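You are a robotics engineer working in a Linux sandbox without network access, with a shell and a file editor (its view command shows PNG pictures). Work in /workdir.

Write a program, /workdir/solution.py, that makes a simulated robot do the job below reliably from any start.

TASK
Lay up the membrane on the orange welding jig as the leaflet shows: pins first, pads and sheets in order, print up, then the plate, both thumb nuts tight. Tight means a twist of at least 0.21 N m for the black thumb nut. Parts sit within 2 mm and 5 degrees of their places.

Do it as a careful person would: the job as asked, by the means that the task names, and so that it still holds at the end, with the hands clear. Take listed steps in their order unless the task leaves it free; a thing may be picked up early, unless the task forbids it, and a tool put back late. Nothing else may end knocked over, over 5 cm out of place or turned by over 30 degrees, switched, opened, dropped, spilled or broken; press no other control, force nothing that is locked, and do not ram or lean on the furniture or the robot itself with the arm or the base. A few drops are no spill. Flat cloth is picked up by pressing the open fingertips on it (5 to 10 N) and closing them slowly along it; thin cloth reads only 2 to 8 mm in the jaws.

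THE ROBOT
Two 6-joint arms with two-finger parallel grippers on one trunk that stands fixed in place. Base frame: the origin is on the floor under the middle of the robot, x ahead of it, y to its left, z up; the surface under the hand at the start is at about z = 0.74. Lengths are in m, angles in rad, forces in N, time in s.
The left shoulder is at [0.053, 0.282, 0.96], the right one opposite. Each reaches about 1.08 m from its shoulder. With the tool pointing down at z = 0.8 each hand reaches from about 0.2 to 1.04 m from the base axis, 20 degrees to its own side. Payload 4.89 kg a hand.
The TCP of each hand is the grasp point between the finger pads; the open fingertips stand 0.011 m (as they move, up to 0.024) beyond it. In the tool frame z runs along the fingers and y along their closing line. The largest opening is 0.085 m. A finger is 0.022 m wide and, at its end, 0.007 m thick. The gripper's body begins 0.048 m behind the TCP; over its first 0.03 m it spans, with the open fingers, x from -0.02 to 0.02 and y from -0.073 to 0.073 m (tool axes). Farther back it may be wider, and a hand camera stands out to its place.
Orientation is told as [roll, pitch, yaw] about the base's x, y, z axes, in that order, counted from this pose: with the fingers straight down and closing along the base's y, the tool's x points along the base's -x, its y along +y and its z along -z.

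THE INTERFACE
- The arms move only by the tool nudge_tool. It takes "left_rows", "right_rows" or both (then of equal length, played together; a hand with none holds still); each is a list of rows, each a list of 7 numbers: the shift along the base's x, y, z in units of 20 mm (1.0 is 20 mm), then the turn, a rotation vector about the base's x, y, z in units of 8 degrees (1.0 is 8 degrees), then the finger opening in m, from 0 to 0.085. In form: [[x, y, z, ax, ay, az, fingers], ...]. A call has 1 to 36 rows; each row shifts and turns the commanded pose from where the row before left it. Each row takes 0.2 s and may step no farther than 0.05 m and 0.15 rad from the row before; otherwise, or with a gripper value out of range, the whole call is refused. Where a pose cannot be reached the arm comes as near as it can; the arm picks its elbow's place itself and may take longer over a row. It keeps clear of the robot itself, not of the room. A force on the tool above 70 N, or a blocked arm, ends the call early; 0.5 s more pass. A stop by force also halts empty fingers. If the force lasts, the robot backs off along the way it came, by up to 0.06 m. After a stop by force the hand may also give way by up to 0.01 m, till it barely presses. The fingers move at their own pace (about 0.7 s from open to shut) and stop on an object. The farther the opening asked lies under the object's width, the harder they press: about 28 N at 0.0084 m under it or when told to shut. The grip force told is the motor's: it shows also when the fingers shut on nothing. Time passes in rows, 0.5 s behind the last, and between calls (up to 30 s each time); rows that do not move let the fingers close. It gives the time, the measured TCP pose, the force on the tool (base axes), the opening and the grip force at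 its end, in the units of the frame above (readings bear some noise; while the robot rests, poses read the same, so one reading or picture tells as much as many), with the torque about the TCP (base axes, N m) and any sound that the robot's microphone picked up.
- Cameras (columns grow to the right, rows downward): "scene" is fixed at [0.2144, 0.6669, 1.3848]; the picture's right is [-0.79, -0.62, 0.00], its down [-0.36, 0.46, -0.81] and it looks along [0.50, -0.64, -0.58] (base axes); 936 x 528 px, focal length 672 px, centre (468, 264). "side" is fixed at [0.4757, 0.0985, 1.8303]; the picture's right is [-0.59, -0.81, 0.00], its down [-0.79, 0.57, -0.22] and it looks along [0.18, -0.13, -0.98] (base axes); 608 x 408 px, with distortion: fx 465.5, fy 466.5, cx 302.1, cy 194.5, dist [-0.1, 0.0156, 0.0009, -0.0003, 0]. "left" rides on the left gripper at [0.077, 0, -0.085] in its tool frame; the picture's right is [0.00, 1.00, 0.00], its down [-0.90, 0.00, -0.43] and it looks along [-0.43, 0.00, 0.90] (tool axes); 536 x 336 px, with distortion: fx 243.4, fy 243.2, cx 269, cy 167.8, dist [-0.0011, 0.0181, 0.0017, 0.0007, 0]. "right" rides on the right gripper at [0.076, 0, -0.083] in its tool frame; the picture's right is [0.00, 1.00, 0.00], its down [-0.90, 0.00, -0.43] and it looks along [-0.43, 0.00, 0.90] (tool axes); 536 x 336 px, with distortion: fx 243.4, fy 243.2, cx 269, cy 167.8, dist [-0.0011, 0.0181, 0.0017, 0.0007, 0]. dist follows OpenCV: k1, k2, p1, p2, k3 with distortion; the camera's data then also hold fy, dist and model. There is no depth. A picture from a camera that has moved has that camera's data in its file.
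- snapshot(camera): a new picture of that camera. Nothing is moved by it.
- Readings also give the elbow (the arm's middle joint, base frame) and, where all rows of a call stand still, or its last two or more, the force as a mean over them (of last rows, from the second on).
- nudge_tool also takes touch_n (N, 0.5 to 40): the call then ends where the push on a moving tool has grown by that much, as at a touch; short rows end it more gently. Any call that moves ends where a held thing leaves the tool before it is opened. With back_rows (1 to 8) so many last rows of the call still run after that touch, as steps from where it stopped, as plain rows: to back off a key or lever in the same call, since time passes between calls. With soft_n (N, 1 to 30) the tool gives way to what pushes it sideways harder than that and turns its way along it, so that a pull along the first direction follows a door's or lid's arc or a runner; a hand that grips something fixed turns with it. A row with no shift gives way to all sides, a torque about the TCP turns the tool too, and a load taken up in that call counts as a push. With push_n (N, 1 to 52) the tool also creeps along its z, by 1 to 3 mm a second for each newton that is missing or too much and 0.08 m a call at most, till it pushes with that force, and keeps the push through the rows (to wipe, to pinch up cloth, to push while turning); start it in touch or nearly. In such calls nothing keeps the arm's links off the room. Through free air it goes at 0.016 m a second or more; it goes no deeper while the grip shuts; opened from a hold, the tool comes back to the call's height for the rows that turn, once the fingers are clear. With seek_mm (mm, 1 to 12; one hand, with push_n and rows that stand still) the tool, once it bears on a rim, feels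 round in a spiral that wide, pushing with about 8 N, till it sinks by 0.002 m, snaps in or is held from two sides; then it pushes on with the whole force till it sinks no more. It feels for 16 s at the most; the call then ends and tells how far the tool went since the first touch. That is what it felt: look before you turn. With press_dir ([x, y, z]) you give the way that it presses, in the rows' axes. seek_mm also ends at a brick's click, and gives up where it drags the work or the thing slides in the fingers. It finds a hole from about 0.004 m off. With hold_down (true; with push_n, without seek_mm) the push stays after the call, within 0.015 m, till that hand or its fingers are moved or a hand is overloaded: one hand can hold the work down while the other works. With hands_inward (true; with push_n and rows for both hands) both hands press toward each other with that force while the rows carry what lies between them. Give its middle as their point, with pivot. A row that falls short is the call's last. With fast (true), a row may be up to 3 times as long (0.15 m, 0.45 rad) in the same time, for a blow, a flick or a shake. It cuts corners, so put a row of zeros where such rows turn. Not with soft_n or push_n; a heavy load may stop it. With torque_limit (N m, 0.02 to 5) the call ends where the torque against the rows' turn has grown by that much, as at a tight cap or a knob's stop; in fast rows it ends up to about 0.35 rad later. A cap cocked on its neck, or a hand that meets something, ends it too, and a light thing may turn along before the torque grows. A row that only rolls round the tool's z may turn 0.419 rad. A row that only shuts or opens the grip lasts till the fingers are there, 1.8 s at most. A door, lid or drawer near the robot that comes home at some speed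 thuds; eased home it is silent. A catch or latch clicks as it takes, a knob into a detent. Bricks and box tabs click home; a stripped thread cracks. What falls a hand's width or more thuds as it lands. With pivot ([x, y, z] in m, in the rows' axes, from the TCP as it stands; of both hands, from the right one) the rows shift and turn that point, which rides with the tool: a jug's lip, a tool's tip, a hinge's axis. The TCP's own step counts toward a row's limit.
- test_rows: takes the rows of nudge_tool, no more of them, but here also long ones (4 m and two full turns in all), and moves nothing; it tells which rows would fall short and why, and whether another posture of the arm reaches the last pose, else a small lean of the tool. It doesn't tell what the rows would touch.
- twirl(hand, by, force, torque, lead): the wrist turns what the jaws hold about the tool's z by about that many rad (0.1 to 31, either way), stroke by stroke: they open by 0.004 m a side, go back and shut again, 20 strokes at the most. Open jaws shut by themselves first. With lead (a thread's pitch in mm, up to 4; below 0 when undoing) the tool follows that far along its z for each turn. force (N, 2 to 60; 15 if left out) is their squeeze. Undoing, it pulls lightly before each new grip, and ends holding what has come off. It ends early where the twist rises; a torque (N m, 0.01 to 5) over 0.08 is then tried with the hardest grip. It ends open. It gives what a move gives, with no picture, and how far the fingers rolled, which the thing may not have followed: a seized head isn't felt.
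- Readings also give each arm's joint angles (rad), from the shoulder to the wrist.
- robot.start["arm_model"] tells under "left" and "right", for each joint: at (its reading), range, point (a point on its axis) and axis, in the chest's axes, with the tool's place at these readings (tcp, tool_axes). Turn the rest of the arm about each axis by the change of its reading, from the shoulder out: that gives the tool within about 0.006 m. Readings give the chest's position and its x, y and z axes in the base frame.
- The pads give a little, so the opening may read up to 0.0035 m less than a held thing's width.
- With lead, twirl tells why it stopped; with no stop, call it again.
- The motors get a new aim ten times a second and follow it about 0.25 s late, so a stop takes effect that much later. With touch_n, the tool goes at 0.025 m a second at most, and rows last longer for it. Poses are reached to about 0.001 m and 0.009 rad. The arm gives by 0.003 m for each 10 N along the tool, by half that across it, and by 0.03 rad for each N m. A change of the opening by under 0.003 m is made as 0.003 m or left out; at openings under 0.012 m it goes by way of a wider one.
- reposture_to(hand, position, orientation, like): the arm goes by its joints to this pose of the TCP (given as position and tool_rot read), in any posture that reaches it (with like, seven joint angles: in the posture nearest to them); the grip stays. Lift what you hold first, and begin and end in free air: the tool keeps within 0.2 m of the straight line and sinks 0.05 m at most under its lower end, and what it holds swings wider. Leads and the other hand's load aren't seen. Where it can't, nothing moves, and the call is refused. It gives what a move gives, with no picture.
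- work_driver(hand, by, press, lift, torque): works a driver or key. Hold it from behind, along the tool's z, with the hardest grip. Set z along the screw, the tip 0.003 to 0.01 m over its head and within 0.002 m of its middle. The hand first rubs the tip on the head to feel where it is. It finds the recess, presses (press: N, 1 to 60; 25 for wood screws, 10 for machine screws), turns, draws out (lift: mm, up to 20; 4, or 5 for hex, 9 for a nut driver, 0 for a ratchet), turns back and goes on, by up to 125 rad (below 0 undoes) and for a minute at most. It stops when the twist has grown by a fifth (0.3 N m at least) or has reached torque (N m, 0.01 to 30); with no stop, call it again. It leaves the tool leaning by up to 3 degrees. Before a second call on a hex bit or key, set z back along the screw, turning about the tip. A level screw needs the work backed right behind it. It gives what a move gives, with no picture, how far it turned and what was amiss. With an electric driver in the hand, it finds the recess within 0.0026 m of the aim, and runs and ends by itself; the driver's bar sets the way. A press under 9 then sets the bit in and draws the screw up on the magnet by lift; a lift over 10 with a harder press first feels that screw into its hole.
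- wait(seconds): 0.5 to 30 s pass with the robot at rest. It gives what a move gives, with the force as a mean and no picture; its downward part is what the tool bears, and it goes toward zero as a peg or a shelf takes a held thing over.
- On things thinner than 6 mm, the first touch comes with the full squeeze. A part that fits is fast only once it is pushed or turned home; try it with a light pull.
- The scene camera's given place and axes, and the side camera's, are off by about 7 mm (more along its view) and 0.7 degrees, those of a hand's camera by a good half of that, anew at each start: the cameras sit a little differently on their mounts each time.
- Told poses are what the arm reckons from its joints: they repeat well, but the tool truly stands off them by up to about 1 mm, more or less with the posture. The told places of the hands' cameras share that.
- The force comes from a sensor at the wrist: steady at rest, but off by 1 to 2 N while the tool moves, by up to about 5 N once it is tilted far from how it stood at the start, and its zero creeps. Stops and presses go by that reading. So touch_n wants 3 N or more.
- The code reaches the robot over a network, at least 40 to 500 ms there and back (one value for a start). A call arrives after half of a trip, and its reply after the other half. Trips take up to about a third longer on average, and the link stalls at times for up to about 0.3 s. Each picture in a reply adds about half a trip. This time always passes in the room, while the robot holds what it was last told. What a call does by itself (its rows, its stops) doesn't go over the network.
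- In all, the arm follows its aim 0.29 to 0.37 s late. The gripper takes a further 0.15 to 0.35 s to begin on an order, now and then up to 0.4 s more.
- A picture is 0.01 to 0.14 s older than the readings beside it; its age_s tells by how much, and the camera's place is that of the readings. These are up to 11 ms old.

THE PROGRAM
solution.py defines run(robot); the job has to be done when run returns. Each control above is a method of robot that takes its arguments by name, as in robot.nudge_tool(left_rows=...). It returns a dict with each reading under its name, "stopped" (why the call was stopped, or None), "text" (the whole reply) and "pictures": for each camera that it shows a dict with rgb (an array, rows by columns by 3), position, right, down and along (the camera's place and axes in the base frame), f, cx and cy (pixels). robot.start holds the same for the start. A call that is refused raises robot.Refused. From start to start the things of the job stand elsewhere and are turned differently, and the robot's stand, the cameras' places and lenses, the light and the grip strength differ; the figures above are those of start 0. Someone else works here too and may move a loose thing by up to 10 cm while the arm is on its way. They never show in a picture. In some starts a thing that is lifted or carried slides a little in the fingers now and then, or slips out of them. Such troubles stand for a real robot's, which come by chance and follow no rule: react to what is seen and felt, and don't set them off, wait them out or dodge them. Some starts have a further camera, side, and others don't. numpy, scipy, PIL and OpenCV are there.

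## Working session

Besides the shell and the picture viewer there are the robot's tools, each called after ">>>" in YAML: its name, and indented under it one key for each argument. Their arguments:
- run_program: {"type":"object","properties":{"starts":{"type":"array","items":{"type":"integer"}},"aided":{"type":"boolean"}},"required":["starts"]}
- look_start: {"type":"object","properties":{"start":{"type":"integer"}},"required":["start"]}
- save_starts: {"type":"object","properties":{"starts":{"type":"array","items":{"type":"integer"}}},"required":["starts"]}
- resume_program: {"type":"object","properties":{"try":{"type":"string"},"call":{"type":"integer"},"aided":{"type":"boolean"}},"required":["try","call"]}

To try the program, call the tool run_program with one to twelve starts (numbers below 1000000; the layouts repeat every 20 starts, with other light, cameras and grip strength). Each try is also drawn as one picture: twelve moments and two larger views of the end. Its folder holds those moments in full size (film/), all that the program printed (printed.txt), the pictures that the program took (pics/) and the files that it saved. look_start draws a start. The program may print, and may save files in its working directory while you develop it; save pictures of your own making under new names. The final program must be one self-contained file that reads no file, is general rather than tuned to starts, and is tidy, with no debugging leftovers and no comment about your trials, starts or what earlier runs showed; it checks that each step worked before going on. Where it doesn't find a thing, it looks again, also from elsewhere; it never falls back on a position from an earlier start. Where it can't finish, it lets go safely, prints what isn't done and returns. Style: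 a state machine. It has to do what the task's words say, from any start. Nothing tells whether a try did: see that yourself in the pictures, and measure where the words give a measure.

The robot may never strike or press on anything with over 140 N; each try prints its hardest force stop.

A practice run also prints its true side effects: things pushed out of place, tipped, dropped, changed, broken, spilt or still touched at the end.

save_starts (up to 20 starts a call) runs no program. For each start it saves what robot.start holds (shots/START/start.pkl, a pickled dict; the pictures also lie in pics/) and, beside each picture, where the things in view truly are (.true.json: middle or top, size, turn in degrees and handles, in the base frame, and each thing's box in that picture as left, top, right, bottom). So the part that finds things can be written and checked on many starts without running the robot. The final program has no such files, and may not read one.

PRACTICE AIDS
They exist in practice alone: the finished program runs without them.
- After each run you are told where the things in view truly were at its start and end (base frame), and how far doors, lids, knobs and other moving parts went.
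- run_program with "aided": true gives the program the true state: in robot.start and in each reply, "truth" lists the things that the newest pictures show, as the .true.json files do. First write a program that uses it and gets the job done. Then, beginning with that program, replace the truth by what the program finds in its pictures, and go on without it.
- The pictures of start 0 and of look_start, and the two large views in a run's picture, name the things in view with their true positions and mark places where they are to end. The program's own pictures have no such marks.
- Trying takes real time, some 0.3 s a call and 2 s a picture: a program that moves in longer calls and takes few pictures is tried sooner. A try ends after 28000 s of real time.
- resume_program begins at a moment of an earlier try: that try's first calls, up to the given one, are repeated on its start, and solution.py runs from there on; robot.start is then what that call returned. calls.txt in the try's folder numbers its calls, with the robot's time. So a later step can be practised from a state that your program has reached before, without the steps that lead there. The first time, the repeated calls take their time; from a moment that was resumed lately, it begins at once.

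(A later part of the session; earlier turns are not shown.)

>>> run_program:
  starts: [304,306,308,309,310,315,316,317,318,319]
  aided: true

```text
start 304: the program ran to its end; ended at 1202 s after 672 calls; force stops 0; side effects: none; picture: runs/028_start304/film.png
truly, at the start (base frame, m): silicone pad middle [0.832, 0.364, 0.769], turned -89.0 degrees; green circuit sheet middle [0.914, -0.228, 0.768], turned -91.0 degrees; yellow spacer sheet middle [0.914, 0.36, 0.768], turned -89.0 degrees; white circuit sheet middle [0.75, -0.226, 0.768], turned -91.0 degrees; blue face sheet middle [0.75, 0.362, 0.768], turned -89.0 degrees; silicone pad middle [0.832, -0.23, 0.769], turned -91.0 degrees; pressure plate middle [0.952, 0.087, 0.744], turned -93.0 degrees; register pin middle [0.602, 0.221, 0.754], turned -94.0 degrees; register pin middle [0.88, 0.067, 0.758], turned -90.0 degrees; register pin middle [0.858, -0.033, 0.754], turned 120.0 degrees; black thumb nut middle [0.601, 0.299, 0.749], turned 160.0 degrees; black thumb nut middle [0.907, -0.086, 0.749], turned -129.0 degrees; keycap middle [0.767, 0.57, 0.751], turned -85.0 degrees; keycap middle [0.814, 0.572, 0.751], turned -91.0 degrees; keycap middle [0.765, 0.624, 0.751], turned -91.0 degrees; keycap middle [0.865, 0.573, 0.751], turned -88.0 degrees
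truly, at the end (base frame, m): silicone pad middle [0.77, 0.067, 0.769], turned -90.0 degrees; green circuit sheet middle [0.77, 0.068, 0.771], turned -90.0 degrees; yellow spacer sheet middle [0.77, 0.068, 0.772], turned -90.0 degrees; white circuit sheet middle [0.77, 0.068, 0.773], turned -90.0 degrees; blue face sheet middle [0.77, 0.067, 0.774], turned -90.0 degrees; silicone pad middle [0.77, 0.068, 0.776], turned -90.0 degrees; pressure plate middle [0.77, 0.068, 0.782], turned -90.0 degrees; register pin middle [0.758, 0.149, 0.771], turned -44.0 degrees; register pin middle [0.782, 0.149, 0.77], turned -110.0 degrees; register pin middle [0.77, -0.015, 0.771], turned 170.0 degrees; black thumb nut middle [0.601, 0.299, 0.749], turned 160.0 degrees; black thumb nut middle [0.907, -0.086, 0.749], turned -129.0 degrees; keycap middle [0.767, 0.57, 0.751], turned -85.0 degrees; keycap middle [0.765, 0.674, 0.751], turned -93.0 degrees; keycap middle [0.814, 0.572, 0.751], turned -91.0 degrees; keycap middle [0.766, 0.723, 0.751], turned -90.0 degrees
[7] check_layer: the blue does not lie flat on the stack
[7] shove: the blue can be neither gripped nor shoved
[10] Not done: nut, nut
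steps 10 t 1202 cpu 161 injected 8

start 306: the program ran to its end; ended at 1079 s after 587 calls; force stops 0; side effects: none; picture: runs/028_start306/film.png
truly, at the start (base frame, m): silicone pad middle [0.832, 0.264, 0.769], turned -89.0 degrees; green circuit sheet middle [0.914, -0.328, 0.768], turned -91.0 degrees; yellow spacer sheet middle [0.914, 0.26, 0.768], turned -89.0 degrees; white circuit sheet middle [0.75, -0.326, 0.768], turned -91.0 degrees; blue face sheet middle [0.75, 0.262, 0.768], turned -89.0 degrees; silicone pad middle [0.832, -0.33, 0.769], turned -91.0 degrees; pressure plate middle [0.944, -0.077, 0.744], turned -96.0 degrees; register pin middle [0.968, 0.098, 0.754], turned -165.0 degrees; register pin middle [0.88, -0.033, 0.758], turned -90.0 degrees; register pin middle [0.837, -0.147, 0.754], turned 34.0 degrees; black thumb nut middle [0.977, 0.14, 0.749], turned -12.0 degrees; black thumb nut middle [0.815, -0.2, 0.749], turned 144.0 degrees
truly, at the end (base frame, m): silicone pad middle [0.77, -0.033, 0.769], turned -90.0 degrees; green circuit sheet middle [0.77, -0.032, 0.771], turned -90.0 degrees; yellow spacer sheet middle [0.77, -0.033, 0.772], turned -90.0 degrees; white circuit sheet middle [0.77, -0.032, 0.773], turned -90.0 degrees; blue face sheet middle [0.77, -0.032, 0.774], turned -90.0 degrees; silicone pad middle [0.841, -0.118, 0.75], turned -88.0 degrees; pressure plate middle [0.944, -0.077, 0.744], turned -96.0 degrees; register pin middle [0.782, 0.049, 0.77], turned -35.0 degrees; register pin middle [0.758, 0.049, 0.77], turned 70.0 degrees; register pin middle [0.77, -0.115, 0.77], turned 85.0 degrees; black thumb nut middle [0.977, 0.14, 0.749], turned -12.0 degrees; black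 thumb nut middle [0.809, -0.227, 0.751], turned 117.0 degrees; keycap middle [0.767, 0.47, 0.751], turned -85.0 degrees; keycap middle [0.765, 0.524, 0.751], turned -91.0 degrees; keycap middle [0.765, 0.574, 0.751], turned -93.0 degrees; keycap middle [0.766, 0.623, 0.751], turned -90.0 degrees
[8] shove: the pad can be neither gripped nor shoved
[8] shove: the pad can be neither gripped nor shoved
[8] shove: the pad can be neither gripped nor shoved
[8] shove: the pad can be neither gripped nor shoved
[8] shove: the pad can be neither gripped nor shoved
[8] shove: the pad can be neither gripped nor shoved
[8] shove: the pad can be neither gripped nor shoved
[8] shove: the pad can be neither gripped nor shoved
[8] Not done: pad, plate, nut, nut
steps 8 t 1079 cpu 178 injected 5

start 308: the program ran to its end; ended at 768 s after 408 calls; force stops 0; side effects: none; picture: runs/028_start308/film.png
truly, at the start (base frame, m): silicone pad middle [0.682, 0.264, 0.769], turned -89.0 degrees; green circuit sheet middle [0.764, -0.328, 0.768], turned -91.0 degrees; yellow spacer sheet middle [0.764, 0.26, 0.768], turned -89.0 degrees; white circuit sheet middle [0.6, -0.326, 0.768], turned -91.0 degrees; blue face sheet middle [0.6, 0.262, 0.768], turned -89.0 degrees; silicone pad middle [0.682, -0.33, 0.769], turned -91.0 degrees; pressure plate middle [0.79, -0.014, 0.744], turned -87.0 degrees; register pin middle [0.693, 0.052, 0.745], turned 93.0 degrees; register pin middle [0.73, -0.033, 0.758], turned -90.0 degrees; register pin middle [0.73, -0.075, 0.758], turned -90.0 degrees; black thumb nut middle [0.723, 0.097, 0.749], turned -99.0 degrees; black thumb nut middle [0.486, -0.292, 0.749], turned -158.0 degrees; keycap middle [0.664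, 0.472, 0.751], turned -91.0 degrees; keycap middle [0.617, 0.47, 0.751], turned -85.0 degrees; keycap middle [0.715, 0.473, 0.751], turned -88.0 degrees; keycap middle [0.763, 0.471, 0.751], turned -88.0 degrees
truly, at the end (base frame, m): silicone pad middle [0.62, -0.033, 0.769], turned -90.0 degrees; green circuit sheet middle [0.764, -0.328, 0.768], turned -91.0 degrees; yellow spacer sheet middle [0.764, 0.26, 0.768], turned -89.0 degrees; white circuit sheet middle [0.6, -0.326, 0.768], turned -91.0 degrees; blue face sheet middle [0.6, 0.262, 0.768], turned -89.0 degrees; silicone pad middle [0.561, -0.066, 0.752], turned -92.0 degrees; pressure plate middle [0.79, -0.014, 0.744], turned -87.0 degrees; register pin middle [0.608, 0.049, 0.77], turned 124.0 degrees; register pin middle [0.632, 0.049, 0.77], turned -12.0 degrees; register pin middle [0.62, -0.115, 0.77], turned -55.0 degrees; black thumb nut middle [0.723, 0.097, 0.749], turned -99.0 degrees; black thumb nut middle [0.486, -0.292, 0.749], turned -158.0 degrees; keycap middle [0.617, 0.47, 0.751], turned -85.0 degrees; keycap middle [0.615, 0.524, 0.751], turned -91.0 degrees; keycap middle [0.615, 0.574, 0.751], turned -93.0 degrees; keycap middle [0.664, 0.472, 0.751], turned -91.0 degrees
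[2] pick: the pin is not in the jaws
[3] check_layer: the pad does not lie flat on the stack
[3] carry_layer: the pad is not in the jaws
[3] shove: the pad can be neither gripped nor shoved
[3] shove: the pad can be neither gripped nor shoved
[3] shove: the pad can be neither gripped nor shoved
[3] shove: the pad can be neither gripped nor shoved
[3] shove: the pad can be neither gripped nor shoved
[3] Not done: pad, green, yellow, white, blue, pad, plate, nut, nut
steps 3 t 768 cpu 195 injected 1

start 309: the program ran to its end; ended at 1157 s after 609 calls; force stops 0; side effects: none; picture: runs/028_start309/film.png
truly, at the start (base frame, m): silicone pad middle [0.832, 0.364, 0.769], turned -89.0 degrees; green circuit sheet middle [0.914, -0.228, 0.768], turned -91.0 degrees; yellow spacer sheet middle [0.914, 0.36, 0.768], turned -89.0 degrees; white circuit sheet middle [0.75, -0.226, 0.768], turned -91.0 degrees; blue face sheet middle [0.75, 0.362, 0.768], turned -89.0 degrees; silicone pad middle [0.832, -0.23, 0.769], turned -91.0 degrees; pressure plate middle [0.947, 0.084, 0.744], turned -91.0 degrees; register pin middle [0.89, 0.155, 0.754], turned 83.0 degrees; register pin middle [0.833, 0.067, 0.754], turned -47.0 degrees; register pin middle [0.88, 0.025, 0.758], turned -90.0 degrees; black thumb nut middle [0.636, 0.276, 0.749], turned -66.0 degrees; black thumb nut middle [0.843, 0.013, 0.749], turned -12.0 degrees
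truly, at the end (base frame, m): silicone pad middle [0.77, 0.068, 0.769], turned -90.0 degrees; green circuit sheet middle [0.769, 0.067, 0.771], turned -90.0 degrees; yellow spacer sheet middle [0.769, 0.068, 0.772], turned -90.0 degrees; white circuit sheet middle [0.77, 0.068, 0.773], turned -90.0 degrees; blue face sheet middle [0.77, 0.068, 0.774], turned -90.0 degrees; silicone pad middle [0.77, 0.067, 0.776], turned -90.0 degrees; pressure plate middle [0.77, 0.068, 0.782], turned -90.0 degrees; register pin middle [0.782, 0.149, 0.77], turned 123.0 degrees; register pin middle [0.77, -0.015, 0.771], turned -77.0 degrees; register pin middle [0.758, 0.149, 0.771], turned 90.0 degrees; black thumb nut middle [0.636, 0.276, 0.749], turned -66.0 degrees; black thumb nut middle [0.859, -0.01, 0.749], turned 34.0 degrees; keycap middle [0.767, 0.57, 0.751], turned -85.0 degrees; keycap middle [0.765, 0.624, 0.751], turned -91.0 degrees; keycap middle [0.765, 0.674, 0.751], turned -93.0 degrees; keycap middle [0.814, 0.572, 0.751], turned -91.0 degrees
[10] Not done: nut, nut
steps 10 t 1156 cpu 153 injected 8

start 310: the program ran to its end; ended at 1318 s after 671 calls; force stops 0; side effects: none; picture: runs/028_start310/film.png
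truly, at the start (base frame, m): silicone pad middle [0.832, 0.414, 0.769], turned -89.0 degrees; green circuit sheet middle [0.914, -0.178, 0.768], turned -91.0 degrees; yellow spacer sheet middle [0.914, 0.41, 0.768], turned -89.0 degrees; white circuit sheet middle [0.75, -0.176, 0.768], turned -91.0 degrees; blue face sheet middle [0.75, 0.412, 0.768], turned -89.0 degrees; silicone pad middle [0.832, -0.18, 0.769], turned -91.0 degrees; pressure plate middle [0.94, 0.135, 0.744], turned -90.0 degrees; register pin middle [0.843, 0.203, 0.745], turned 92.0 degrees; register pin middle [0.831, 0.169, 0.754], turned -4.0 degrees; register pin middle [0.837, 0.055, 0.754], turned 57.0 degrees; black thumb nut middle [0.872, 0.232, 0.749], turned 83.0 degrees; black thumb nut middle [0.842, -0.003, 0.749], turned 75.0 degrees
truly, at the end (base frame, m): silicone pad middle [0.769, 0.117, 0.769], turned -90.0 degrees; green circuit sheet middle [0.769, 0.117, 0.771], turned -90.0 degrees; yellow spacer sheet middle [0.769, 0.117, 0.772], turned -90.0 degrees; white circuit sheet middle [0.769, 0.117, 0.773], turned -90.0 degrees; blue face sheet middle [0.769, 0.116, 0.774], turned -90.0 degrees; silicone pad middle [0.769, 0.116, 0.776], turned -90.0 degrees; pressure plate middle [0.77, 0.117, 0.782], turned -90.0 degrees; register pin middle [0.758, 0.199, 0.771], turned 168.0 degrees; register pin middle [0.782, 0.199, 0.771], turned -45.0 degrees; register pin middle [0.77, 0.035, 0.771], turned -11.0 degrees; black thumb nut middle [0.877, 0.235, 0.749], turned 86.0 degrees; black thumb nut middle [0.85, 0.018, 0.749], turned 89.0 degrees; keycap middle [0.767, 0.62, 0.751], turned -85.0 degrees; keycap middle [0.765, 0.674, 0.751], turned -91.0 degrees;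 keycap middle [0.765, 0.724, 0.751], turned -93.0 degrees; keycap middle [0.814, 0.622, 0.751], turned -91.0 degrees
[9] carry_layer: the left arm was stopped in row 6 (left hand): the held thing left the tool; the commanded pose i
[9] carry_layer: the left arm was stopped in row 6 (left hand): the held thing left the tool; the commanded pose i
[10] Not done: nut, nut
steps 10 t 1317 cpu 156 injected 8

start 315: the program ran to its end; ended at 1111 s after 625 calls; force stops 0; side effects: none; picture: runs/028_start315/film.png
truly, at the start (base frame, m): silicone pad middle [0.782, 0.364, 0.769], turned -89.0 degrees; green circuit sheet middle [0.864, -0.228, 0.768], turned -91.0 degrees; yellow spacer sheet middle [0.864, 0.36, 0.768], turned -89.0 degrees; white circuit sheet middle [0.7, -0.226, 0.768], turned -91.0 degrees; blue face sheet middle [0.7, 0.362, 0.768], turned -89.0 degrees; silicone pad middle [0.782, -0.23, 0.769], turned -91.0 degrees; pressure plate middle [0.892, 0.069, 0.744], turned -88.0 degrees; register pin middle [0.657, 0.196, 0.754], turned -70.0 degrees; register pin middle [0.83, 0.067, 0.758], turned -90.0 degrees; register pin middle [0.645, -0.098, 0.754], turned -112.0 degrees; black thumb nut middle [0.959, 0.379, 0.749], turned -171.0 degrees; black thumb nut middle [0.584, -0.021, 0.749], turned -18.0 degrees; keycap middle [0.717, 0.57, 0.751], turned -85.0 degrees; keycap middle [0.764, 0.572, 0.751], turned -91.0 degrees; keycap middle [0.815, 0.573, 0.751], turned -88.0 degrees; keycap middle [0.715, 0.624, 0.751], turned -91.0 degrees
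truly, at the end (base frame, m): silicone pad middle [0.72, 0.067, 0.776], turned -90.0 degrees; green circuit sheet middle [0.719, 0.068, 0.771], turned -90.0 degrees; yellow spacer sheet middle [0.72, 0.068, 0.772], turned -90.0 degrees; white circuit sheet middle [0.719, 0.068, 0.773], turned -90.0 degrees; blue face sheet middle [0.72, 0.067, 0.774], turned -90.0 degrees; silicone pad middle [0.72, 0.067, 0.769], turned -90.0 degrees; pressure plate middle [0.72, 0.068, 0.782], turned -90.0 degrees; register pin middle [0.708, 0.149, 0.77], turned -79.0 degrees; register pin middle [0.732, 0.149, 0.77], turned -111.0 degrees; register pin middle [0.72, -0.015, 0.77], turned -56.0 degrees; black thumb nut middle [0.959, 0.379, 0.749], turned -171.0 degrees; black thumb nut middle [0.584, -0.021, 0.749], turned -18.0 degrees; keycap middle [0.717, 0.57, 0.751], turned -85.0 degrees; keycap middle [0.715, 0.624, 0.751], turned -91.0 degrees; keycap middle [0.764, 0.572, 0.751], turned -91.0 degrees; keycap middle [0.766, 0.623, 0.751], turned -94.0 degrees
[9] pick: the plate is not in the jaws
[10] Not done: nut, nut
steps 10 t 1111 cpu 161 injected 8

start 316: the program ran to its end; ended at 1302 s after 626 calls; force stops 0; side effects: none; picture: runs/028_start316/film.png
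truly, at the start (base frame, m): silicone pad middle [0.732, 0.414, 0.769], turned -89.0 degrees; green circuit sheet middle [0.814, -0.178, 0.768], turned -91.0 degrees; yellow spacer sheet middle [0.814, 0.41, 0.768], turned -89.0 degrees; white circuit sheet middle [0.65, -0.176, 0.768], turned -91.0 degrees; blue face sheet middle [0.65, 0.412, 0.768], turned -89.0 degrees; silicone pad middle [0.732, -0.18, 0.769], turned -91.0 degrees; pressure plate middle [0.86, 0.106, 0.744], turned -86.0 degrees; register pin middle [0.775, 0.205, 0.754], turned 169.0 degrees; register pin middle [0.78, 0.117, 0.758], turned -90.0 degrees; register pin middle [0.78, 0.075, 0.758], turned -90.0 degrees; black thumb nut middle [0.786, 0.014, 0.749], turned -79.0 degrees; keycap middle [0.667, 0.62, 0.751], turned -85.0 degrees; keycap middle [0.714, 0.622, 0.751], turned -91.0 degrees; keycap middle [0.765, 0.623, 0.751], turned -88.0 degrees; keycap middle [0.665, 0.674, 0.751], turned -91.0 degrees; keycap middle [0.716, 0.673, 0.751], turned -94.0 degrees
truly, at the end (base frame, m): silicone pad middle [0.732, 0.414, 0.769], turned -89.0 degrees; green circuit sheet middle [0.67, 0.117, 0.771], turned -90.0 degrees; yellow spacer sheet middle [0.67, 0.118, 0.772], turned -90.0 degrees; white circuit sheet middle [0.67, 0.117, 0.774], turned -90.0 degrees; blue face sheet middle [0.74, 0.156, 0.748], turned -90.0 degrees; silicone pad middle [0.67, 0.117, 0.769], turned -90.0 degrees; pressure plate middle [0.86, 0.106, 0.744], turned -86.0 degrees; register pin middle [0.682, 0.199, 0.77], turned -151.0 degrees; register pin middle [0.67, 0.035, 0.77], turned -121.0 degrees; register pin middle [0.658, 0.199, 0.771], turned -40.0 degrees; black thumb nut middle [0.786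, 0.014, 0.749], turned -79.0 degrees; keycap middle [0.667, 0.62, 0.751], turned -85.0 degrees; keycap tray middle [0.74, 0.697, 0.745], turned -90.0 degrees
[7] drag: the blue can be neither gripped nor dragged
[7] drag: the blue can be neither gripped nor dragged
[7] Not done: blue, pad, plate, nut, nut
steps 7 t 1302 cpu 153 injected 5

start 317: the program ran to its end; ended at 1233 s after 683 calls; force stops 0; side effects: none; picture: runs/028_start317/film.png
truly, at the start (base frame, m): silicone pad middle [0.682, 0.264, 0.769], turned -89.0 degrees; green circuit sheet middle [0.764, -0.328, 0.768], turned -91.0 degrees; yellow spacer sheet middle [0.764, 0.26, 0.768], turned -89.0 degrees; white circuit sheet middle [0.6, -0.326, 0.768], turned -91.0 degrees; blue face sheet middle [0.6, 0.262, 0.768], turned -89.0 degrees; silicone pad middle [0.682, -0.33, 0.769], turned -91.0 degrees; pressure plate middle [0.804, -0.035, 0.744], turned -93.0 degrees; register pin middle [0.73, 0.009, 0.758], turned -90.0 degrees; register pin middle [0.73, -0.033, 0.758], turned -90.0 degrees; register pin middle [0.73, -0.075, 0.758], turned -90.0 degrees; black thumb nut middle [0.715, 0.055, 0.749], turned -72.0 degrees; black thumb nut middle [0.495, -0.226, 0.749], turned 2.0 degrees; keycap middle [0.664, 0.472, 0.751], turned -91.0 degrees; keycap middle [0.617, 0.47, 0.751], turned -85.0 degrees; keycap middle [0.715, 0.473, 0.751], turned -88.0 degrees; keycap middle [0.763, 0.471, 0.751], turned -88.0 degrees
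truly, at the end (base frame, m): silicone pad middle [0.62, -0.032, 0.776], turned -90.0 degrees; green circuit sheet middle [0.62, -0.033, 0.771], turned -90.0 degrees; yellow spacer sheet middle [0.62, -0.033, 0.772], turned -90.0 degrees; white circuit sheet middle [0.62, -0.032, 0.773], turned -90.0 degrees; blue face sheet middle [0.62, -0.032, 0.774], turned -90.0 degrees; silicone pad middle [0.62, -0.032, 0.769], turned -90.0 degrees; pressure plate middle [0.62, -0.032, 0.782], turned -90.0 degrees; register pin middle [0.632, 0.049, 0.771], turned -71.0 degrees; register pin middle [0.608, 0.049, 0.77], turned -101.0 degrees; register pin middle [0.62, -0.115, 0.77], turned -58.0 degrees; black thumb nut middle [0.696, 0.076, 0.749], turned -31.0 degrees; black thumb nut middle [0.495, -0.226, 0.749], turned 2.0 degrees; keycap middle [0.617, 0.47, 0.751], turned -85.0 degrees; keycap middle [0.615, 0.524, 0.751], turned -91.0 degrees; keycap middle [0.664, 0.472, 0.751], turned -91.0 degrees; keycap middle [0.666, 0.523, 0.751], turned -94.0 degrees
[3] lay_layer: the pad does not go over the studs
[6] choose: no white is in sight
[10] Not done: nut, nut
steps 10 t 1233 cpu 180 injected 8

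start 318: the program ran to its end; ended at 1120 s after 630 calls; force stops 0; side effects: none; picture: runs/028_start318/film.png
truly, at the start (base frame, m): silicone pad middle [0.732, 0.414, 0.769], turned -89.0 degrees; green circuit sheet middle [0.814, -0.178, 0.768], turned -91.0 degrees; yellow spacer sheet middle [0.814, 0.41, 0.768], turned -89.0 degrees; white circuit sheet middle [0.65, -0.176, 0.768], turned -91.0 degrees; blue face sheet middle [0.65, 0.412, 0.768], turned -89.0 degrees; silicone pad middle [0.732, -0.18, 0.769], turned -91.0 degrees; pressure plate middle [0.861, 0.122, 0.744], turned -87.0 degrees; register pin middle [0.772, 0.189, 0.754], turned 138.0 degrees; register pin middle [0.78, 0.117, 0.758], turned -90.0 degrees; register pin middle [0.791, 0.024, 0.754], turned 57.0 degrees; black thumb nut middle [0.478, 0.325, 0.749], turned 109.0 degrees; black thumb nut middle [0.892, -0.106, 0.749], turned -78.0 degrees; keycap middle [0.667, 0.62, 0.751], turned -85.0 degrees; keycap middle [0.714, 0.622, 0.751], turned -91.0 degrees
truly, at the end (base frame, m): silicone pad middle [0.67, 0.117, 0.774], turned -90.0 degrees; green circuit sheet middle [0.814, -0.178, 0.768], turned -91.0 degrees; yellow spacer sheet middle [0.814, 0.41, 0.768], turned -89.0 degrees; white circuit sheet middle [0.65, -0.176, 0.768], turned -91.0 degrees; blue face sheet middle [0.65, 0.412, 0.768], turned -89.0 degrees; silicone pad middle [0.703, -0.001, 0.766], turned -108.0 degrees; pressure plate middle [0.861, 0.122, 0.744], turned -87.0 degrees; register pin middle [0.658, 0.199, 0.77], turned 179.0 degrees; register pin middle [0.682, 0.199, 0.77], turned -124.0 degrees; register pin middle [0.67, 0.035, 0.77], turned -11.0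 degrees; black thumb nut middle [0.478, 0.325, 0.749], turned 109.0 degrees; black thumb nut middle [0.892, -0.106, 0.749], turned -78.0 degrees; keycap middle [0.667, 0.62, 0.751], turned -85.0 degrees; keycap middle [0.665, 0.674, 0.751], turned -91.0 degrees; keycap middle [0.714, 0.622, 0.751], turned -91.0 degrees; keycap middle [0.665, 0.724, 0.751], turned -93.0 degrees
[3] check_layer: the pad does not lie flat on the stack
[3] check_layer: the pad does not lie flat on the stack
[3] check_layer: the pad does not lie flat on the stack
[3] check_layer: the pad does not lie flat on the stack
[3] check_layer: the pad does not lie flat on the stack
[3] check_layer: the pad does not lie flat on the stack
[3] check_layer: the pad does not lie flat on the stack
[3] check_layer: the pad does not lie flat on the stack
[3] Not done: pad, green, yellow, white, blue, pad, plate, nut, nut
steps 3 t 1120 cpu 176 injected 1

start 319: the program ran to its end; ended at 1212 s after 691 calls; force stops 0; side effects: none; picture: runs/028_start319/film.png
truly, at the start (base frame, m): silicone pad middle [0.782, 0.414, 0.769], turned -89.0 degrees; green circuit sheet middle [0.864, -0.178, 0.768], turned -91.0 degrees; yellow spacer sheet middle [0.864, 0.41, 0.768], turned -89.0 degrees; white circuit sheet middle [0.7, -0.176, 0.768], turned -91.0 degrees; blue face sheet middle [0.7, 0.412, 0.768], turned -89.0 degrees; silicone pad middle [0.782, -0.18, 0.769], turned -91.0 degrees; pressure plate middle [0.92, 0.135, 0.744], turned -92.0 degrees; register pin middle [0.82, 0.252, 0.754], turned 161.0 degrees; register pin middle [0.83, 0.117, 0.758], turned -90.0 degrees; register pin middle [0.785, 0.092, 0.754], turned 122.0 degrees; black thumb nut middle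 [0.935, 0.308, 0.749], turned 92.0 degrees; black thumb nut middle [0.84, 0.015, 0.749], turned -103.0 degrees
truly, at the end (base frame, m): silicone pad middle [0.719, 0.117, 0.776], turned -90.0 degrees; green circuit sheet middle [0.72, 0.117, 0.771], turned -90.0 degrees; yellow spacer sheet middle [0.72, 0.117, 0.772], turned -90.0 degrees; white circuit sheet middle [0.719, 0.117, 0.773], turned -90.0 degrees; blue face sheet middle [0.719, 0.117, 0.774], turned -90.0 degrees; silicone pad middle [0.72, 0.117, 0.769], turned -90.0 degrees; pressure plate middle [0.72, 0.117, 0.782], turned -90.0 degrees; register pin middle [0.732, 0.199, 0.771], turned 102.0 degrees; register pin middle [0.72, 0.035, 0.771], turned -147.0 degrees; register pin middle [0.708, 0.199, 0.771], turned 163.0 degrees; black thumb nut middle [0.935, 0.308, 0.749], turned 92.0 degrees; black thumb nut middle [0.869, 0.012, 0.749], turned -98.0 degrees; keycap middle [0.717, 0.62, 0.751], turned -85.0 degrees; keycap middle [0.715, 0.674, 0.751], turned -91.0 degrees; keycap middle [0.764, 0.622, 0.751], turned -91.0 degrees; keycap middle [0.715, 0.724, 0.751], turned -93.0 degrees
[9] pick: the plate is not in the jaws
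[10] Not done: nut, nut
steps 10 t 1212 cpu 168 injected 8
```

```bash
cd /workdir && wc -l dev/src/*.py && cat dev/build.sh && ls runs | tail -15
```

```text
  249 dev/src/a_head.py
   78 dev/src/b_view.py
  134 dev/src/c_fit.py
  473 dev/src/d_find.py
  165 dev/src/e_bench.py
  148 dev/src/f_arm.py
  298 dev/src/g_plan.py
  491 dev/src/h_job.py
 2036 total
#!/bin/bash
# dev/build.sh [final | dev EXTRA.py ...]  -> solution.py
cd /workdir
cat dev/src/[a-h]_*.py > solution.py
if [ "$1" != final ]; then
cat dev/debug.py >> solution.py
shift; for f in "$@"; do cat $f >> solution.py; done
fi
python3 -m pyflakes solution.py 2>/dev/null || python3 -m py_compile solution.py
027_start307
027_start311
027_start312
027_start313
027_start314
028_start304
028_start306
028_start308
028_start309
028_start310
028_start315
028_start316
028_start317
028_start318
028_start319
```

```bash
cd /workdir && cat dev/src/h_job.py
```

```text
# ---------------------------------------------------------------- the job

# Where a hand looks from, for the left hand: its place relative to the jig and its yaw or pitch.
CALIBRATION_LOOKS = (((0, 0, 0.135), 0.0), ((0, -0.07, 0.125), np.pi / 2), ((0, 0, 0.16), -0.8),
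                     ((0, 0.07, 0.125), -np.pi / 2), ((0, 0.10, 0.095), -np.pi / 2))
SURVEY_LOOKS = (((-0.15, 0.09, 0.20), 0.0), ((0.0, 0.09, 0.20), 0.0), ((0.14, 0.09, 0.19), 0.0),
                ((0.22, 0.30, 0.20), -0.3), ((0.14, 0.30, 0.19), 0.0), ((0.0, 0.30, 0.20), 0.0),
                ((-0.15, 0.30, 0.20), 0.0))
SURVEY_SHIFTS = ((0, 0, 0), (0.03, -0.07, -0.02), (-0.06, 0.05, -0.02))
SEARCH_LOOKS = ((0.07, 0.05), (-0.02, 0.05), (-0.11, 0.05), (-0.11, -0.05), (-0.02, -0.05), (0.07, -0.05))
GATE = 0.25                 # how far along the jig's axis a layer is still clear of the studs
THREAD_PITCH_MM = 1.25
TIGHT_TORQUE = 0.40         # N m; 0.21 are asked for, and single readings may overstate the twist
SLIP_TORQUE = 0.33          # N m; a nut also counts as tight if weak jaws slip on it at this reading
MOST_TRIES = 16             # in one step of the leaflet


class Job:
    """The state machine. Each state is a method that returns the next state, or None at the end."""

    def __init__(self, robot):
        self.link = Link(robot)
        self.arms = [Arm(self.link, 'left'), Arm(self.link, 'right')]
        self.bench = self.planner = self.plan = None
        self.step = 0           # how many steps of the leaflet are done
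        self.tries = self.surveys = 0
        self.holding = False
        self.focus = None       # the place to look at if there is trouble
        self.lost = {}          # for each kind, where one last left the jaws
        self.failed = None      # the state that had trouble last

    def run(self):
        state = self.find_jig
        while state:
            try:
                state = state()
            except (Trouble, ValueError, cv2.error) as trouble:
                print(f'{state.__name__}: {trouble}')
                self.tries += 1
                self.failed = state
                state = None if state == self.finish else self.finish if state == self.recover else self.recover
        if self.step < len(LEAFLET):
            print('Not done:', ', '.join(LEAFLET[self.step:]))

    # ------------------------------------------------------------ getting about

    def load(self, arm):
        """What the arm holds, as a Box in its tool's frame."""
        if self.holding and arm is self.plan.arm:
            return Box(self.plan.part.kind, self.plan.held.inverse())
        return None

    def aloft(self, arm, tool):
        return self.planner.aloft(tool, self.load(arm))

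    def travel(self, arm, goal, opening=None):
        """Rise over the things on the bench, go round the leaflet if need be, and end at goal."""
        ends = [self.aloft(arm, pose) for pose in (arm.aim, goal)]
        tall = self.bench.of_kind('leaflet') + self.bench.of_kind('wall')
        load = self.load(arm)

        def room(pose):
            solids = [*hand_solids(pose, WIDE_OPEN), *([pose(load.corners())] if load else [])]
            return gaps(np.array(solids), pose.R, tall).min() if tall else 1.0

        wanted = min(0.02, *(room(pose) - 0.002 for pose in ends))
        for back in (0.0, 0.08, 0.16, 0.24):
            way = [ends[0], *(pose.shifted((-back, 0, 0)) for pose in ends), ends[1]]
            if all(room(pose) > wanted for pose in arm.path(way, 0.02)):
                break
        else:
            raise Trouble('there is no way past the leaflet')
        if opening is not None and ends[0].p[2] > arm.aim.p[2] + 0.002:
            arm.go(ends[0])
        arm.go(*way, goal, opening=opening, step=0.025 if load else 0.045)

    def park(self, arm):
        goal = Pose((0.46, 0.47 * arm.side + self.bench.jig.p[1] / 2, self.bench.height + 0.24), tool_axes(0))
        if np.linalg.norm(arm.pose.p - goal.p) > 0.02:
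            self.travel(arm, goal)

    def use(self, arm):
        """Make room for this arm."""
        for other in self.arms:
            if other is not arm:
                self.park(other)

    def arms_near(self, point):
        return sorted(self.arms, key=lambda arm: abs(arm.pose.p[1] - point[1]))

    def looks(self, arm, poses, at=None):
        """Views from as many of these poses as the arm gets to; it leans about a point to reach far ones."""
        self.use(arm)
        views = []
        for pose in poses:
            pose = self.aloft(arm, arm.leaning_out(pose, pose.p if at is None else at))
            if self.planner.cost(arm, pose, (WIDE_OPEN,), self.bench.boxes()) < np.inf:
                self.travel(arm, pose, WIDE_OPEN)
                views.append(arm.look())
        return views

    def take_in(self, views, area):
        """Bring the bench up to date; the longer a step takes, the fainter a find may be."""
        self.bench.update(views, area, LEAFLET[self.step], np.interp(self.tries, (2, 8), (SURE_SCORE, FAIR_SCORE)))

    def feel(self, arm, point, force=4.0, reach=0.004):
        """How much higher than a point the end of a shut finger meets something."""
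        axes = tool_axes(np.copysign(np.pi / 2, split_axes(arm.aim.R)[0]))
        touch = Pose(point + fingertip(0.0) * UP + 0.004 * axes[:, 1], axes)
        self.travel(arm, touch.shifted((reach + 0.025) * UP), 0.0)
        higher = arm.lower(touch.p[2] - reach, force) - reach
        arm.go(self.aloft(arm, arm.aim))
        return higher

    # ------------------------------------------------------------ states: getting to know the bench

    def find_jig(self):
        views = []
        for x, y, z, pitch in ((0.56, 0.22, 0.28, 0.0), (0.60, 0.18, 0.34, -0.3), (0.50, 0.30, 0.34, -0.15)):
            for arm in self.arms:
                arm.go(Pose((x, y * arm.side, BENCH + z), tool_axes(0, (0, pitch))), opening=WIDE_OPEN)
                views.append(arm.look())
            jig = find_jig(views, ((0.65, 0), (0.4, 0.5)), BENCH)
            if jig:
                self.bench = Bench(jig)
                self.planner = Planner(self.bench)
                return self.calibrate
        raise Trouble('the jig is not in sight')

    def calibrate(self):
        """Each arm feels the height of the jig's bed, and fits the jig and its camera's mounting."""
        rough = self.bench.jig
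        for arm in self.arms:
            arm.mounting = np.zeros(6)
            views = self.looks(arm, [Pose(rough.p + np.multiply(place, (1, arm.side, 1)), tool_axes(yaw * arm.side))
                                     for place, yaw in CALIBRATION_LOOKS])
            higher = self.feel(arm, rough(BED_SIZE[2] * UP), reach=0.015)
            fit = fit_jig(views, rough.shifted(higher * UP))
            if abs(higher) > 0.013 or fit.share < 0.7:
                raise Trouble(f'the {arm.name} arm cannot make out the jig')
            arm.jig, arm.mounting = fit.pose, fit.mounting
        left, right = (arm.jig for arm in self.arms)
        self.bench = Bench(Pose((left.p + right.p) / 2, left.R))
        self.planner = Planner(self.bench)
        return self.survey

    def survey(self):
        """Both hands look over the whole bench, each time from other places."""
        origin = self.bench.jig.p
        shift = SURVEY_SHIFTS[self.surveys % len(SURVEY_SHIFTS)]
        self.surveys += 1
        views = []
        for arm in self.arms_near(origin):
            views += self.looks(arm, [Pose(origin + np.add(place, shift) * (1, arm.side, 1), tool_axes(0, (0, pitch)))
                                      for place, pitch in SURVEY_LOOKS])
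        self.take_in(views, self.bench.whole)
        return self.choose

    def search(self):
        """Look round the place of the last trouble."""
        kind, (x, y, _) = LEAFLET[self.step], self.focus
        spin = Pose.flat(x, y, self.bench.height + 0.15, 0.25 * (self.tries % 3 - 1))
        poses = [spin * Pose((*place, 0), FINGERS_DOWN) for place in SEARCH_LOOKS]
        views = self.looks(self.arms_near(self.focus)[0], poses)
        self.take_in(views, ((x, y), (0.25 if kind in LAYERS else 0.14,) * 2))
        return self.survey if self.bench.missing(kind) else self.choose

    # ------------------------------------------------------------ states: taking a part

    def choose(self):
        """Take a part that the next step calls for: one that has strayed, else the handiest."""
        if self.step == len(LEAFLET) or self.tries > MOST_TRIES:
            return self.finish
        self.tries += 1
        kind = LEAFLET[self.step]
        parts = sorted(self.bench.of_kind(kind), key=self.bench.undisturbed)
        self.focus = parts[0].middle if parts else self.lost.get(kind)
        seat = self.bench.seat_under(parts[0]) if parts and kind != 'nut' else None
        check = self.check_pin if kind == 'pin' else self.check_layer
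        if seat is not None and self.failed != check:
            arm = self.arms_near(self.focus)[0]
            self.use(arm)
            self.plan = Plan(parts[0], arm=arm, goal=arm.jig * Pose(seat))
            return check
        plans = [self.planner.plan(part, self.arms) for part in parts]
        self.plan = min(plans, key=lambda plan: plan.cost + 100 * self.bench.undisturbed(plan.part), default=None)
        if plans and self.plan.cost < np.inf:
            return self.inspect
        if plans and kind in SHEETS and self.bench.carries(self.plan.part):
            return self.drag if self.bench.edge > 0 else self.find_edge
        if plans and kind in LAYERS:
            return self.shove
        raise Trouble(f'no {kind} can be gripped' if parts else f'no {kind} is in sight')

    def find_edge(self):
        """Feel where the bench ends in front."""
        arm = self.arms_near(self.focus)[0]
        self.use(arm)
        off, on = NEAREST_X, self.bench.jig.p[0] - 0.15
        while on - off > 0.005:
            x = (on + off) / 2
            met = self.feel(arm, np.array([x, 0.0, self.bench.height]), reach=0.006) > -0.003
            off, on = (off, x) if met else (x, on)
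        self.bench.edge = on
        return self.drag

    def drag(self):
        """Press the fingertips on a sheet that lies on the bench, and draw it to where it can be gripped."""
        part = self.plan.part
        arm, tools, poses = self.planner.drag(part, self.arms_near(part.middle))
        self.use(arm)
        self.travel(arm, tools[0].shifted(0.022 * UP), 0.0)
        arm.lower(tools[0].p[2] - 0.009, 4.0)
        arm.move(rest=4, push_n=8)
        arm.move(*(tool.shifted(arm.aim.p - tools[0].p) for tool in tools), push_n=8)
        arm.go(self.aloft(arm, arm.aim))
        part.pose, self.focus = poses[-1], poses[-1].p
        return self.search

    def shove(self):
        """Set the shut fingers down beside a layer that lies too close to something, and push it away from there."""
        part = self.plan.part
        arm, tools, poses = self.planner.shove(part, self.arms_near(part.middle))
        self.use(arm)
        self.travel(arm, self.aloft(arm, tools[0]), 0.0)
        if arm.lower(tools[0].p[2], 4.0) < 0.002:
            arm.move(*tools, touch_n=12)
            reached = np.argmin([np.linalg.norm(tool.p - arm.pose.p) for tool in tools])
            part.pose, self.focus = poses[reached], poses[reached].p
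            arm.go(arm.aim.shifted(0.004 * unit(tools[0].p - tools[-1].p)))
        arm.go(self.aloft(arm, arm.aim))
        return self.search

    def inspect(self):
        """Look at the part from close by, and plan the grip anew on what is seen."""
        arm, part = self.plan.arm, self.plan.part
        self.focus = part.middle
        poses = [self.plan.tool.nudged((x, y, -0.075, 0, 0, 0)) for x, y in ((-0.05, 0.03), (-0.01, -0.04), (0, 0))]
        if not self.bench.confirm(self.looks(arm, poses, part.middle), part):
            raise Trouble(f'the {part.kind} is not where it seemed to be')
        self.plan = self.planner.plan(part, [arm])
        return self.pick if self.plan.cost < np.inf else self.choose

    def pick(self):
        plan = self.plan
        arm, part, way, tool = plan.arm, plan.part, plan.way, plan.tool
        rise = (part.hull() @ way).max() + 0.006 - (hand_solids(tool, plan.width) @ way).min()
        above = tool.shifted(rise * way)
        self.travel(arm, self.aloft(arm, above), plan.opening)
        arm.go(above)
        arm.settle(above)
        if arm.advance(-rise * way, 5.0) > 0.0015:
            raise Trouble(f'the fingers met something on their way to the {part.kind}')
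        if plan.pressing:
            arm.move(rest=5, push_n=3)
            arm.move(opening=plan.width - plan.hold.squeeze, rest=6, push_n=3)
        arm.jaws(plan.width - plan.hold.squeeze)
        self.holding, plan.held = True, plan.grip
        self.check_hold()
        seat = self.bench.seat_under(part) if part.kind == 'nut' else None
        if seat is not None:
            plan.goal = arm.jig * Pose(seat)
            return self.tighten
        if plan.rest is not None:
            return self.set_down
        return {'pin': self.insert_pin, 'nut': self.start_nut}.get(part.kind, self.carry_layer)

    def grips_part(self):
        return abs(self.plan.arm.width - self.plan.width) < 0.002

    def check_hold(self):
        if not self.grips_part():
            raise Trouble(f'the {self.plan.part.kind} is not in the jaws')

    def carry(self, tool):
        """Lift the part gently, and bring it over a pose of the tool."""
        arm = self.plan.arm
        arm.go(self.aloft(arm, arm.aim), step=0.012)
        self.check_hold()
        self.travel(arm, self.aloft(arm, tool))

    def look_at_grip(self):
        """See how the part sits in the jaws; they hide a pin."""
        self.check_hold()
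        plan = self.plan
        kind = plan.part.kind
        if kind != 'pin':
            view = plan.arm.look(0.075)
            if kind == 'nut':
                fit = fit_nut([view], view.tool * plan.held.inverse(), (0.0005, 0.002, 0.0003, 0, 0, 0))
            else:
                fit = fit_held_layer(view, kind, plan.held)
            if fit.share > 0.45:
                plan.held = fit.pose.inverse() * view.tool

    def held_pose(self):
        """The pose of the part in the jaws, in the jig's frame."""
        arm = self.plan.arm
        return arm.jig.inverse() * arm.pose * self.plan.held.inverse()

    def let_go(self, pose):
        """Open the jaws and rise; the part is then reckoned to be at this pose."""
        plan = self.plan
        self.holding, plan.part.pose, self.focus = False, pose, pose.p
        plan.arm.jaws(plan.width + plan.hold.room[-1])
        plan.arm.go(self.aloft(plan.arm, plan.arm.aim), step=0.015)

    def set_down(self):
        """Put the part where it can be gripped anew."""
        plan = self.plan
        tool = plan.goal * plan.grip
        self.carry(tool)
        plan.arm.go(tool.shifted(0.015 * UP))
        plan.arm.lower(tool.p[2] - 0.002, 3.5)
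        self.check_hold()
        self.let_go(plan.goal)
        return self.choose

    # ------------------------------------------------------------ states: fitting a part

    def tool_for(self, pose):
        """The tool's pose that puts the part in the jaws at a pose in the jig's frame."""
        plan = self.plan
        tool = plan.arm.jig * pose * plan.held
        if self.planner.cost(plan.arm, tool, (plan.width,), self.bench.boxes(plan.part)) == np.inf:
            raise Trouble(f'the {plan.part.kind} sits too crookedly in the jaws')
        return tool

    def align(self, height):
        """Hold the part over its place with its underside at this height, going by what the camera sees."""
        plan = self.plan
        goal = plan.arm.jig.inverse() * plan.goal
        goal.p[2] = height
        for _ in range(4):
            self.look_at_grip()
            miss = goal.inverse() * self.held_pose()
            if np.hypot(*miss.p[:2]) + abs(miss.yaw) * plan.part.size[1] / 2 < 0.0008 and miss.near(Pose(), 0.002, 0.025):
                return
            tool = self.tool_for(goal)
            plan.arm.go(tool)
            plan.arm.settle(tool)

    def sink(self, height, touch, slack):
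        """Lower a pin or nut to a height on the jig, feeling round for the hole if it stops short by more than a slack."""
        arm = self.plan.arm
        arm.lower(arm.pose.p[2] + height - self.held_pose().p[2], touch)
        self.check_hold()
        if self.held_pose().p[2] > height + slack:
            arm.move(rest=3, push_n=10, seek_mm=4)
        if self.held_pose().p[2] > height + slack:
            raise Trouble(f'the {self.plan.part.kind} does not go home')

    def insert_pin(self):
        plan = self.plan
        self.carry(plan.goal * plan.grip)
        self.align(BED_SIZE[2] + 0.004)
        self.sink(PIN_SEAT - 0.002, 6.0, 0.006)
        self.let_go(plan.goal)
        return self.check_pin

    def check_pin(self):
        if abs(self.feel(self.plan.arm, self.plan.goal(SIZES['pin'][2] * UP))) > 0.002:
            raise Trouble('the pin is not felt in its bushing')
        return self.next_step

    def carry_layer(self):
        """From a rack, a layer is kept low over the bars and then over the jig's axis, so that it cannot fall far."""
        plan = self.plan
        arm, start = plan.arm, self.held_pose()
        if plan.part.kind == 'plate' or abs(start.p[1]) < GATE - 0.02 or not start.near(Pose(start.p), 1, 0.2):
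            self.carry(plan.goal * plan.grip)
            return self.lay_layer
        x, y, z = start.p + 0.03 * UP
        gate = np.copysign(GATE, y)
        way = (Pose((x, y, z), start.R), Pose((x, gate, z)), Pose((0, gate, z)))
        arm.go(*(arm.jig * pose * plan.held for pose in way), step=0.02)
        self.look_at_grip()
        arm.go(*(self.tool_for(Pose((0, y, STUD_SIZE[2] + 0.026))) for y in (gate, 0)), step=0.025)
        return self.lay_layer

    def lay_layer(self):
        """Lower the layer over the studs until the fingertips are just above the stack, and let it settle."""
        plan = self.plan
        arm = plan.arm
        for _ in range(4):
            self.align(STUD_SIZE[2] + 0.005)
            above = arm.aim
            tips = hand_solids(arm.pose, plan.width)[..., 2].min()
            lowest = min(tips - 0.0015, arm.jig(self.held_pose().p)[2] + 0.001)
            arm.lower(arm.pose.p[2] + plan.goal.p[2] - lowest, 6.0)
            self.look_at_grip()
            if self.held_pose()([(*stud, 0) for stud in STUDS])[:, 2].max() < STUD_SIZE[2] - 0.006:
                self.let_go(plan.goal)
                return self.check_layer
            arm.go(above.shifted(0.01 * UP), step=0.012)
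        raise Trouble(f'the {plan.part.kind} does not go over the studs')

    def check_layer(self):
        """See that the layer is uppermost, and feel that it lies flat; press it down where it does not."""
        arm, part, goal = self.plan.arm, self.plan.part, self.plan.goal
        top = goal.shifted(part.size[2] * UP)
        if part.kind != 'pad':
            over = Pose(goal.p + 0.09 * UP, tool_axes(np.copysign(np.pi / 2, split_axes(arm.aim.R)[0])))
            views = self.looks(arm, [over.nudged((0.035, 0, 0, 0, 0, 0))], goal.p)
            if not any(shows_on_top(view, part.kind, LEAFLET[self.step - 1], top) for view in views):
                raise Trouble(f'the {part.kind} is not seen on the stack')
        for y in (0, -0.055, 0.055, 0, 0.055, -0.055, 0):
            higher = self.feel(arm, top((0, y, 0)), 8.0 if y else 4.0)
            if abs(higher) < 0.0013 and not y:
                return self.next_step
            if not -0.002 < higher < 0.012:
                break
        raise Trouble(f'the {part.kind} does not lie flat on the stack')

    def start_nut(self):
        self.carry(self.plan.goal * self.plan.grip)
        self.align(STUD_SIZE[2] + 0.004)
        self.sink(STUD_SIZE[2] - 0.009, 4.0, 0.007)
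        return self.tighten

    def tighten(self):
        plan = self.plan
        self.holding, plan.part.pose, self.focus = False, plan.goal, plan.goal.p
        for _ in range(4):
            self.tries += 1
            reply = plan.arm.call('twirl', hand=plan.arm.name, by=31, lead=THREAD_PITCH_MM, torque=TIGHT_TORQUE)
            slip = re.search(r'slip, at about (\d+\.?\d*) N m', reply['text'])
            if 'rose to the torque' in reply['text'] or slip and float(slip[1]) >= SLIP_TORQUE:
                self.let_go(plan.goal)
                return self.check_nut
        raise Trouble('the nut does not get tight')

    def check_nut(self):
        if abs(self.feel(self.plan.arm, self.plan.goal((0, 0, SIZES['nut'][2])))) > 0.002:
            raise Trouble('the nut is not felt down on the plate')
        return self.next_step

    def next_step(self):
        self.plan.part.pose, self.plan.part.placed = self.plan.goal, True
        print(f'Step {self.step + 1} is done: {self.plan.part.kind}')
        self.step += 1
        self.tries, self.failed, self.planner.failures = 0, None, set()
        return self.choose

    # ------------------------------------------------------------ states: trouble and the end

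    def recover(self):
        """Free the hand, and find out anew where things are."""
        plan = self.plan
        if plan and plan.start:
            self.planner.failures.add(plan)
        if self.holding:
            plan.arm.jaws(plan.arm.opening)
            if self.grips_part():
                return self.release if self.failed == self.set_down else self.put_back
            self.bench.forget(plan.part)
            self.let_go(plan.arm.pose * plan.held.inverse())
            self.lost[plan.part.kind] = self.focus
        if self.tries > MOST_TRIES:
            return self.finish
        if not all(arm.jig for arm in self.arms):
            return self.calibrate if self.bench else self.find_jig
        return self.survey if self.focus is None or self.failed == self.search else self.search

    def put_back(self):
        """A layer goes back to where it was, and a pin or nut to a free spot."""
        plan = self.plan
        aside = self.planner.with_goal(replace(plan, rest=0.0)) if plan.part.kind in PROFILES else None
        plan.goal = aside.goal if aside and aside.cost < np.inf else plan.start
        return self.set_down

    def release(self):
        """Put the part down on whatever is under it."""
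        plan = self.plan
        arm = plan.arm
        arm.lower(arm.pose.p[2] + self.bench.height - arm.pose(self.load(arm).corners())[:, 2].min(), 3.5)
        self.bench.forget(plan.part)
        self.let_go(arm.pose * plan.held.inverse())
        return self.recover

    def finish(self):
        if self.bench:
            for arm in self.arms:
                self.park(arm)
        return None


def run(robot):
    Job(robot).run()
```

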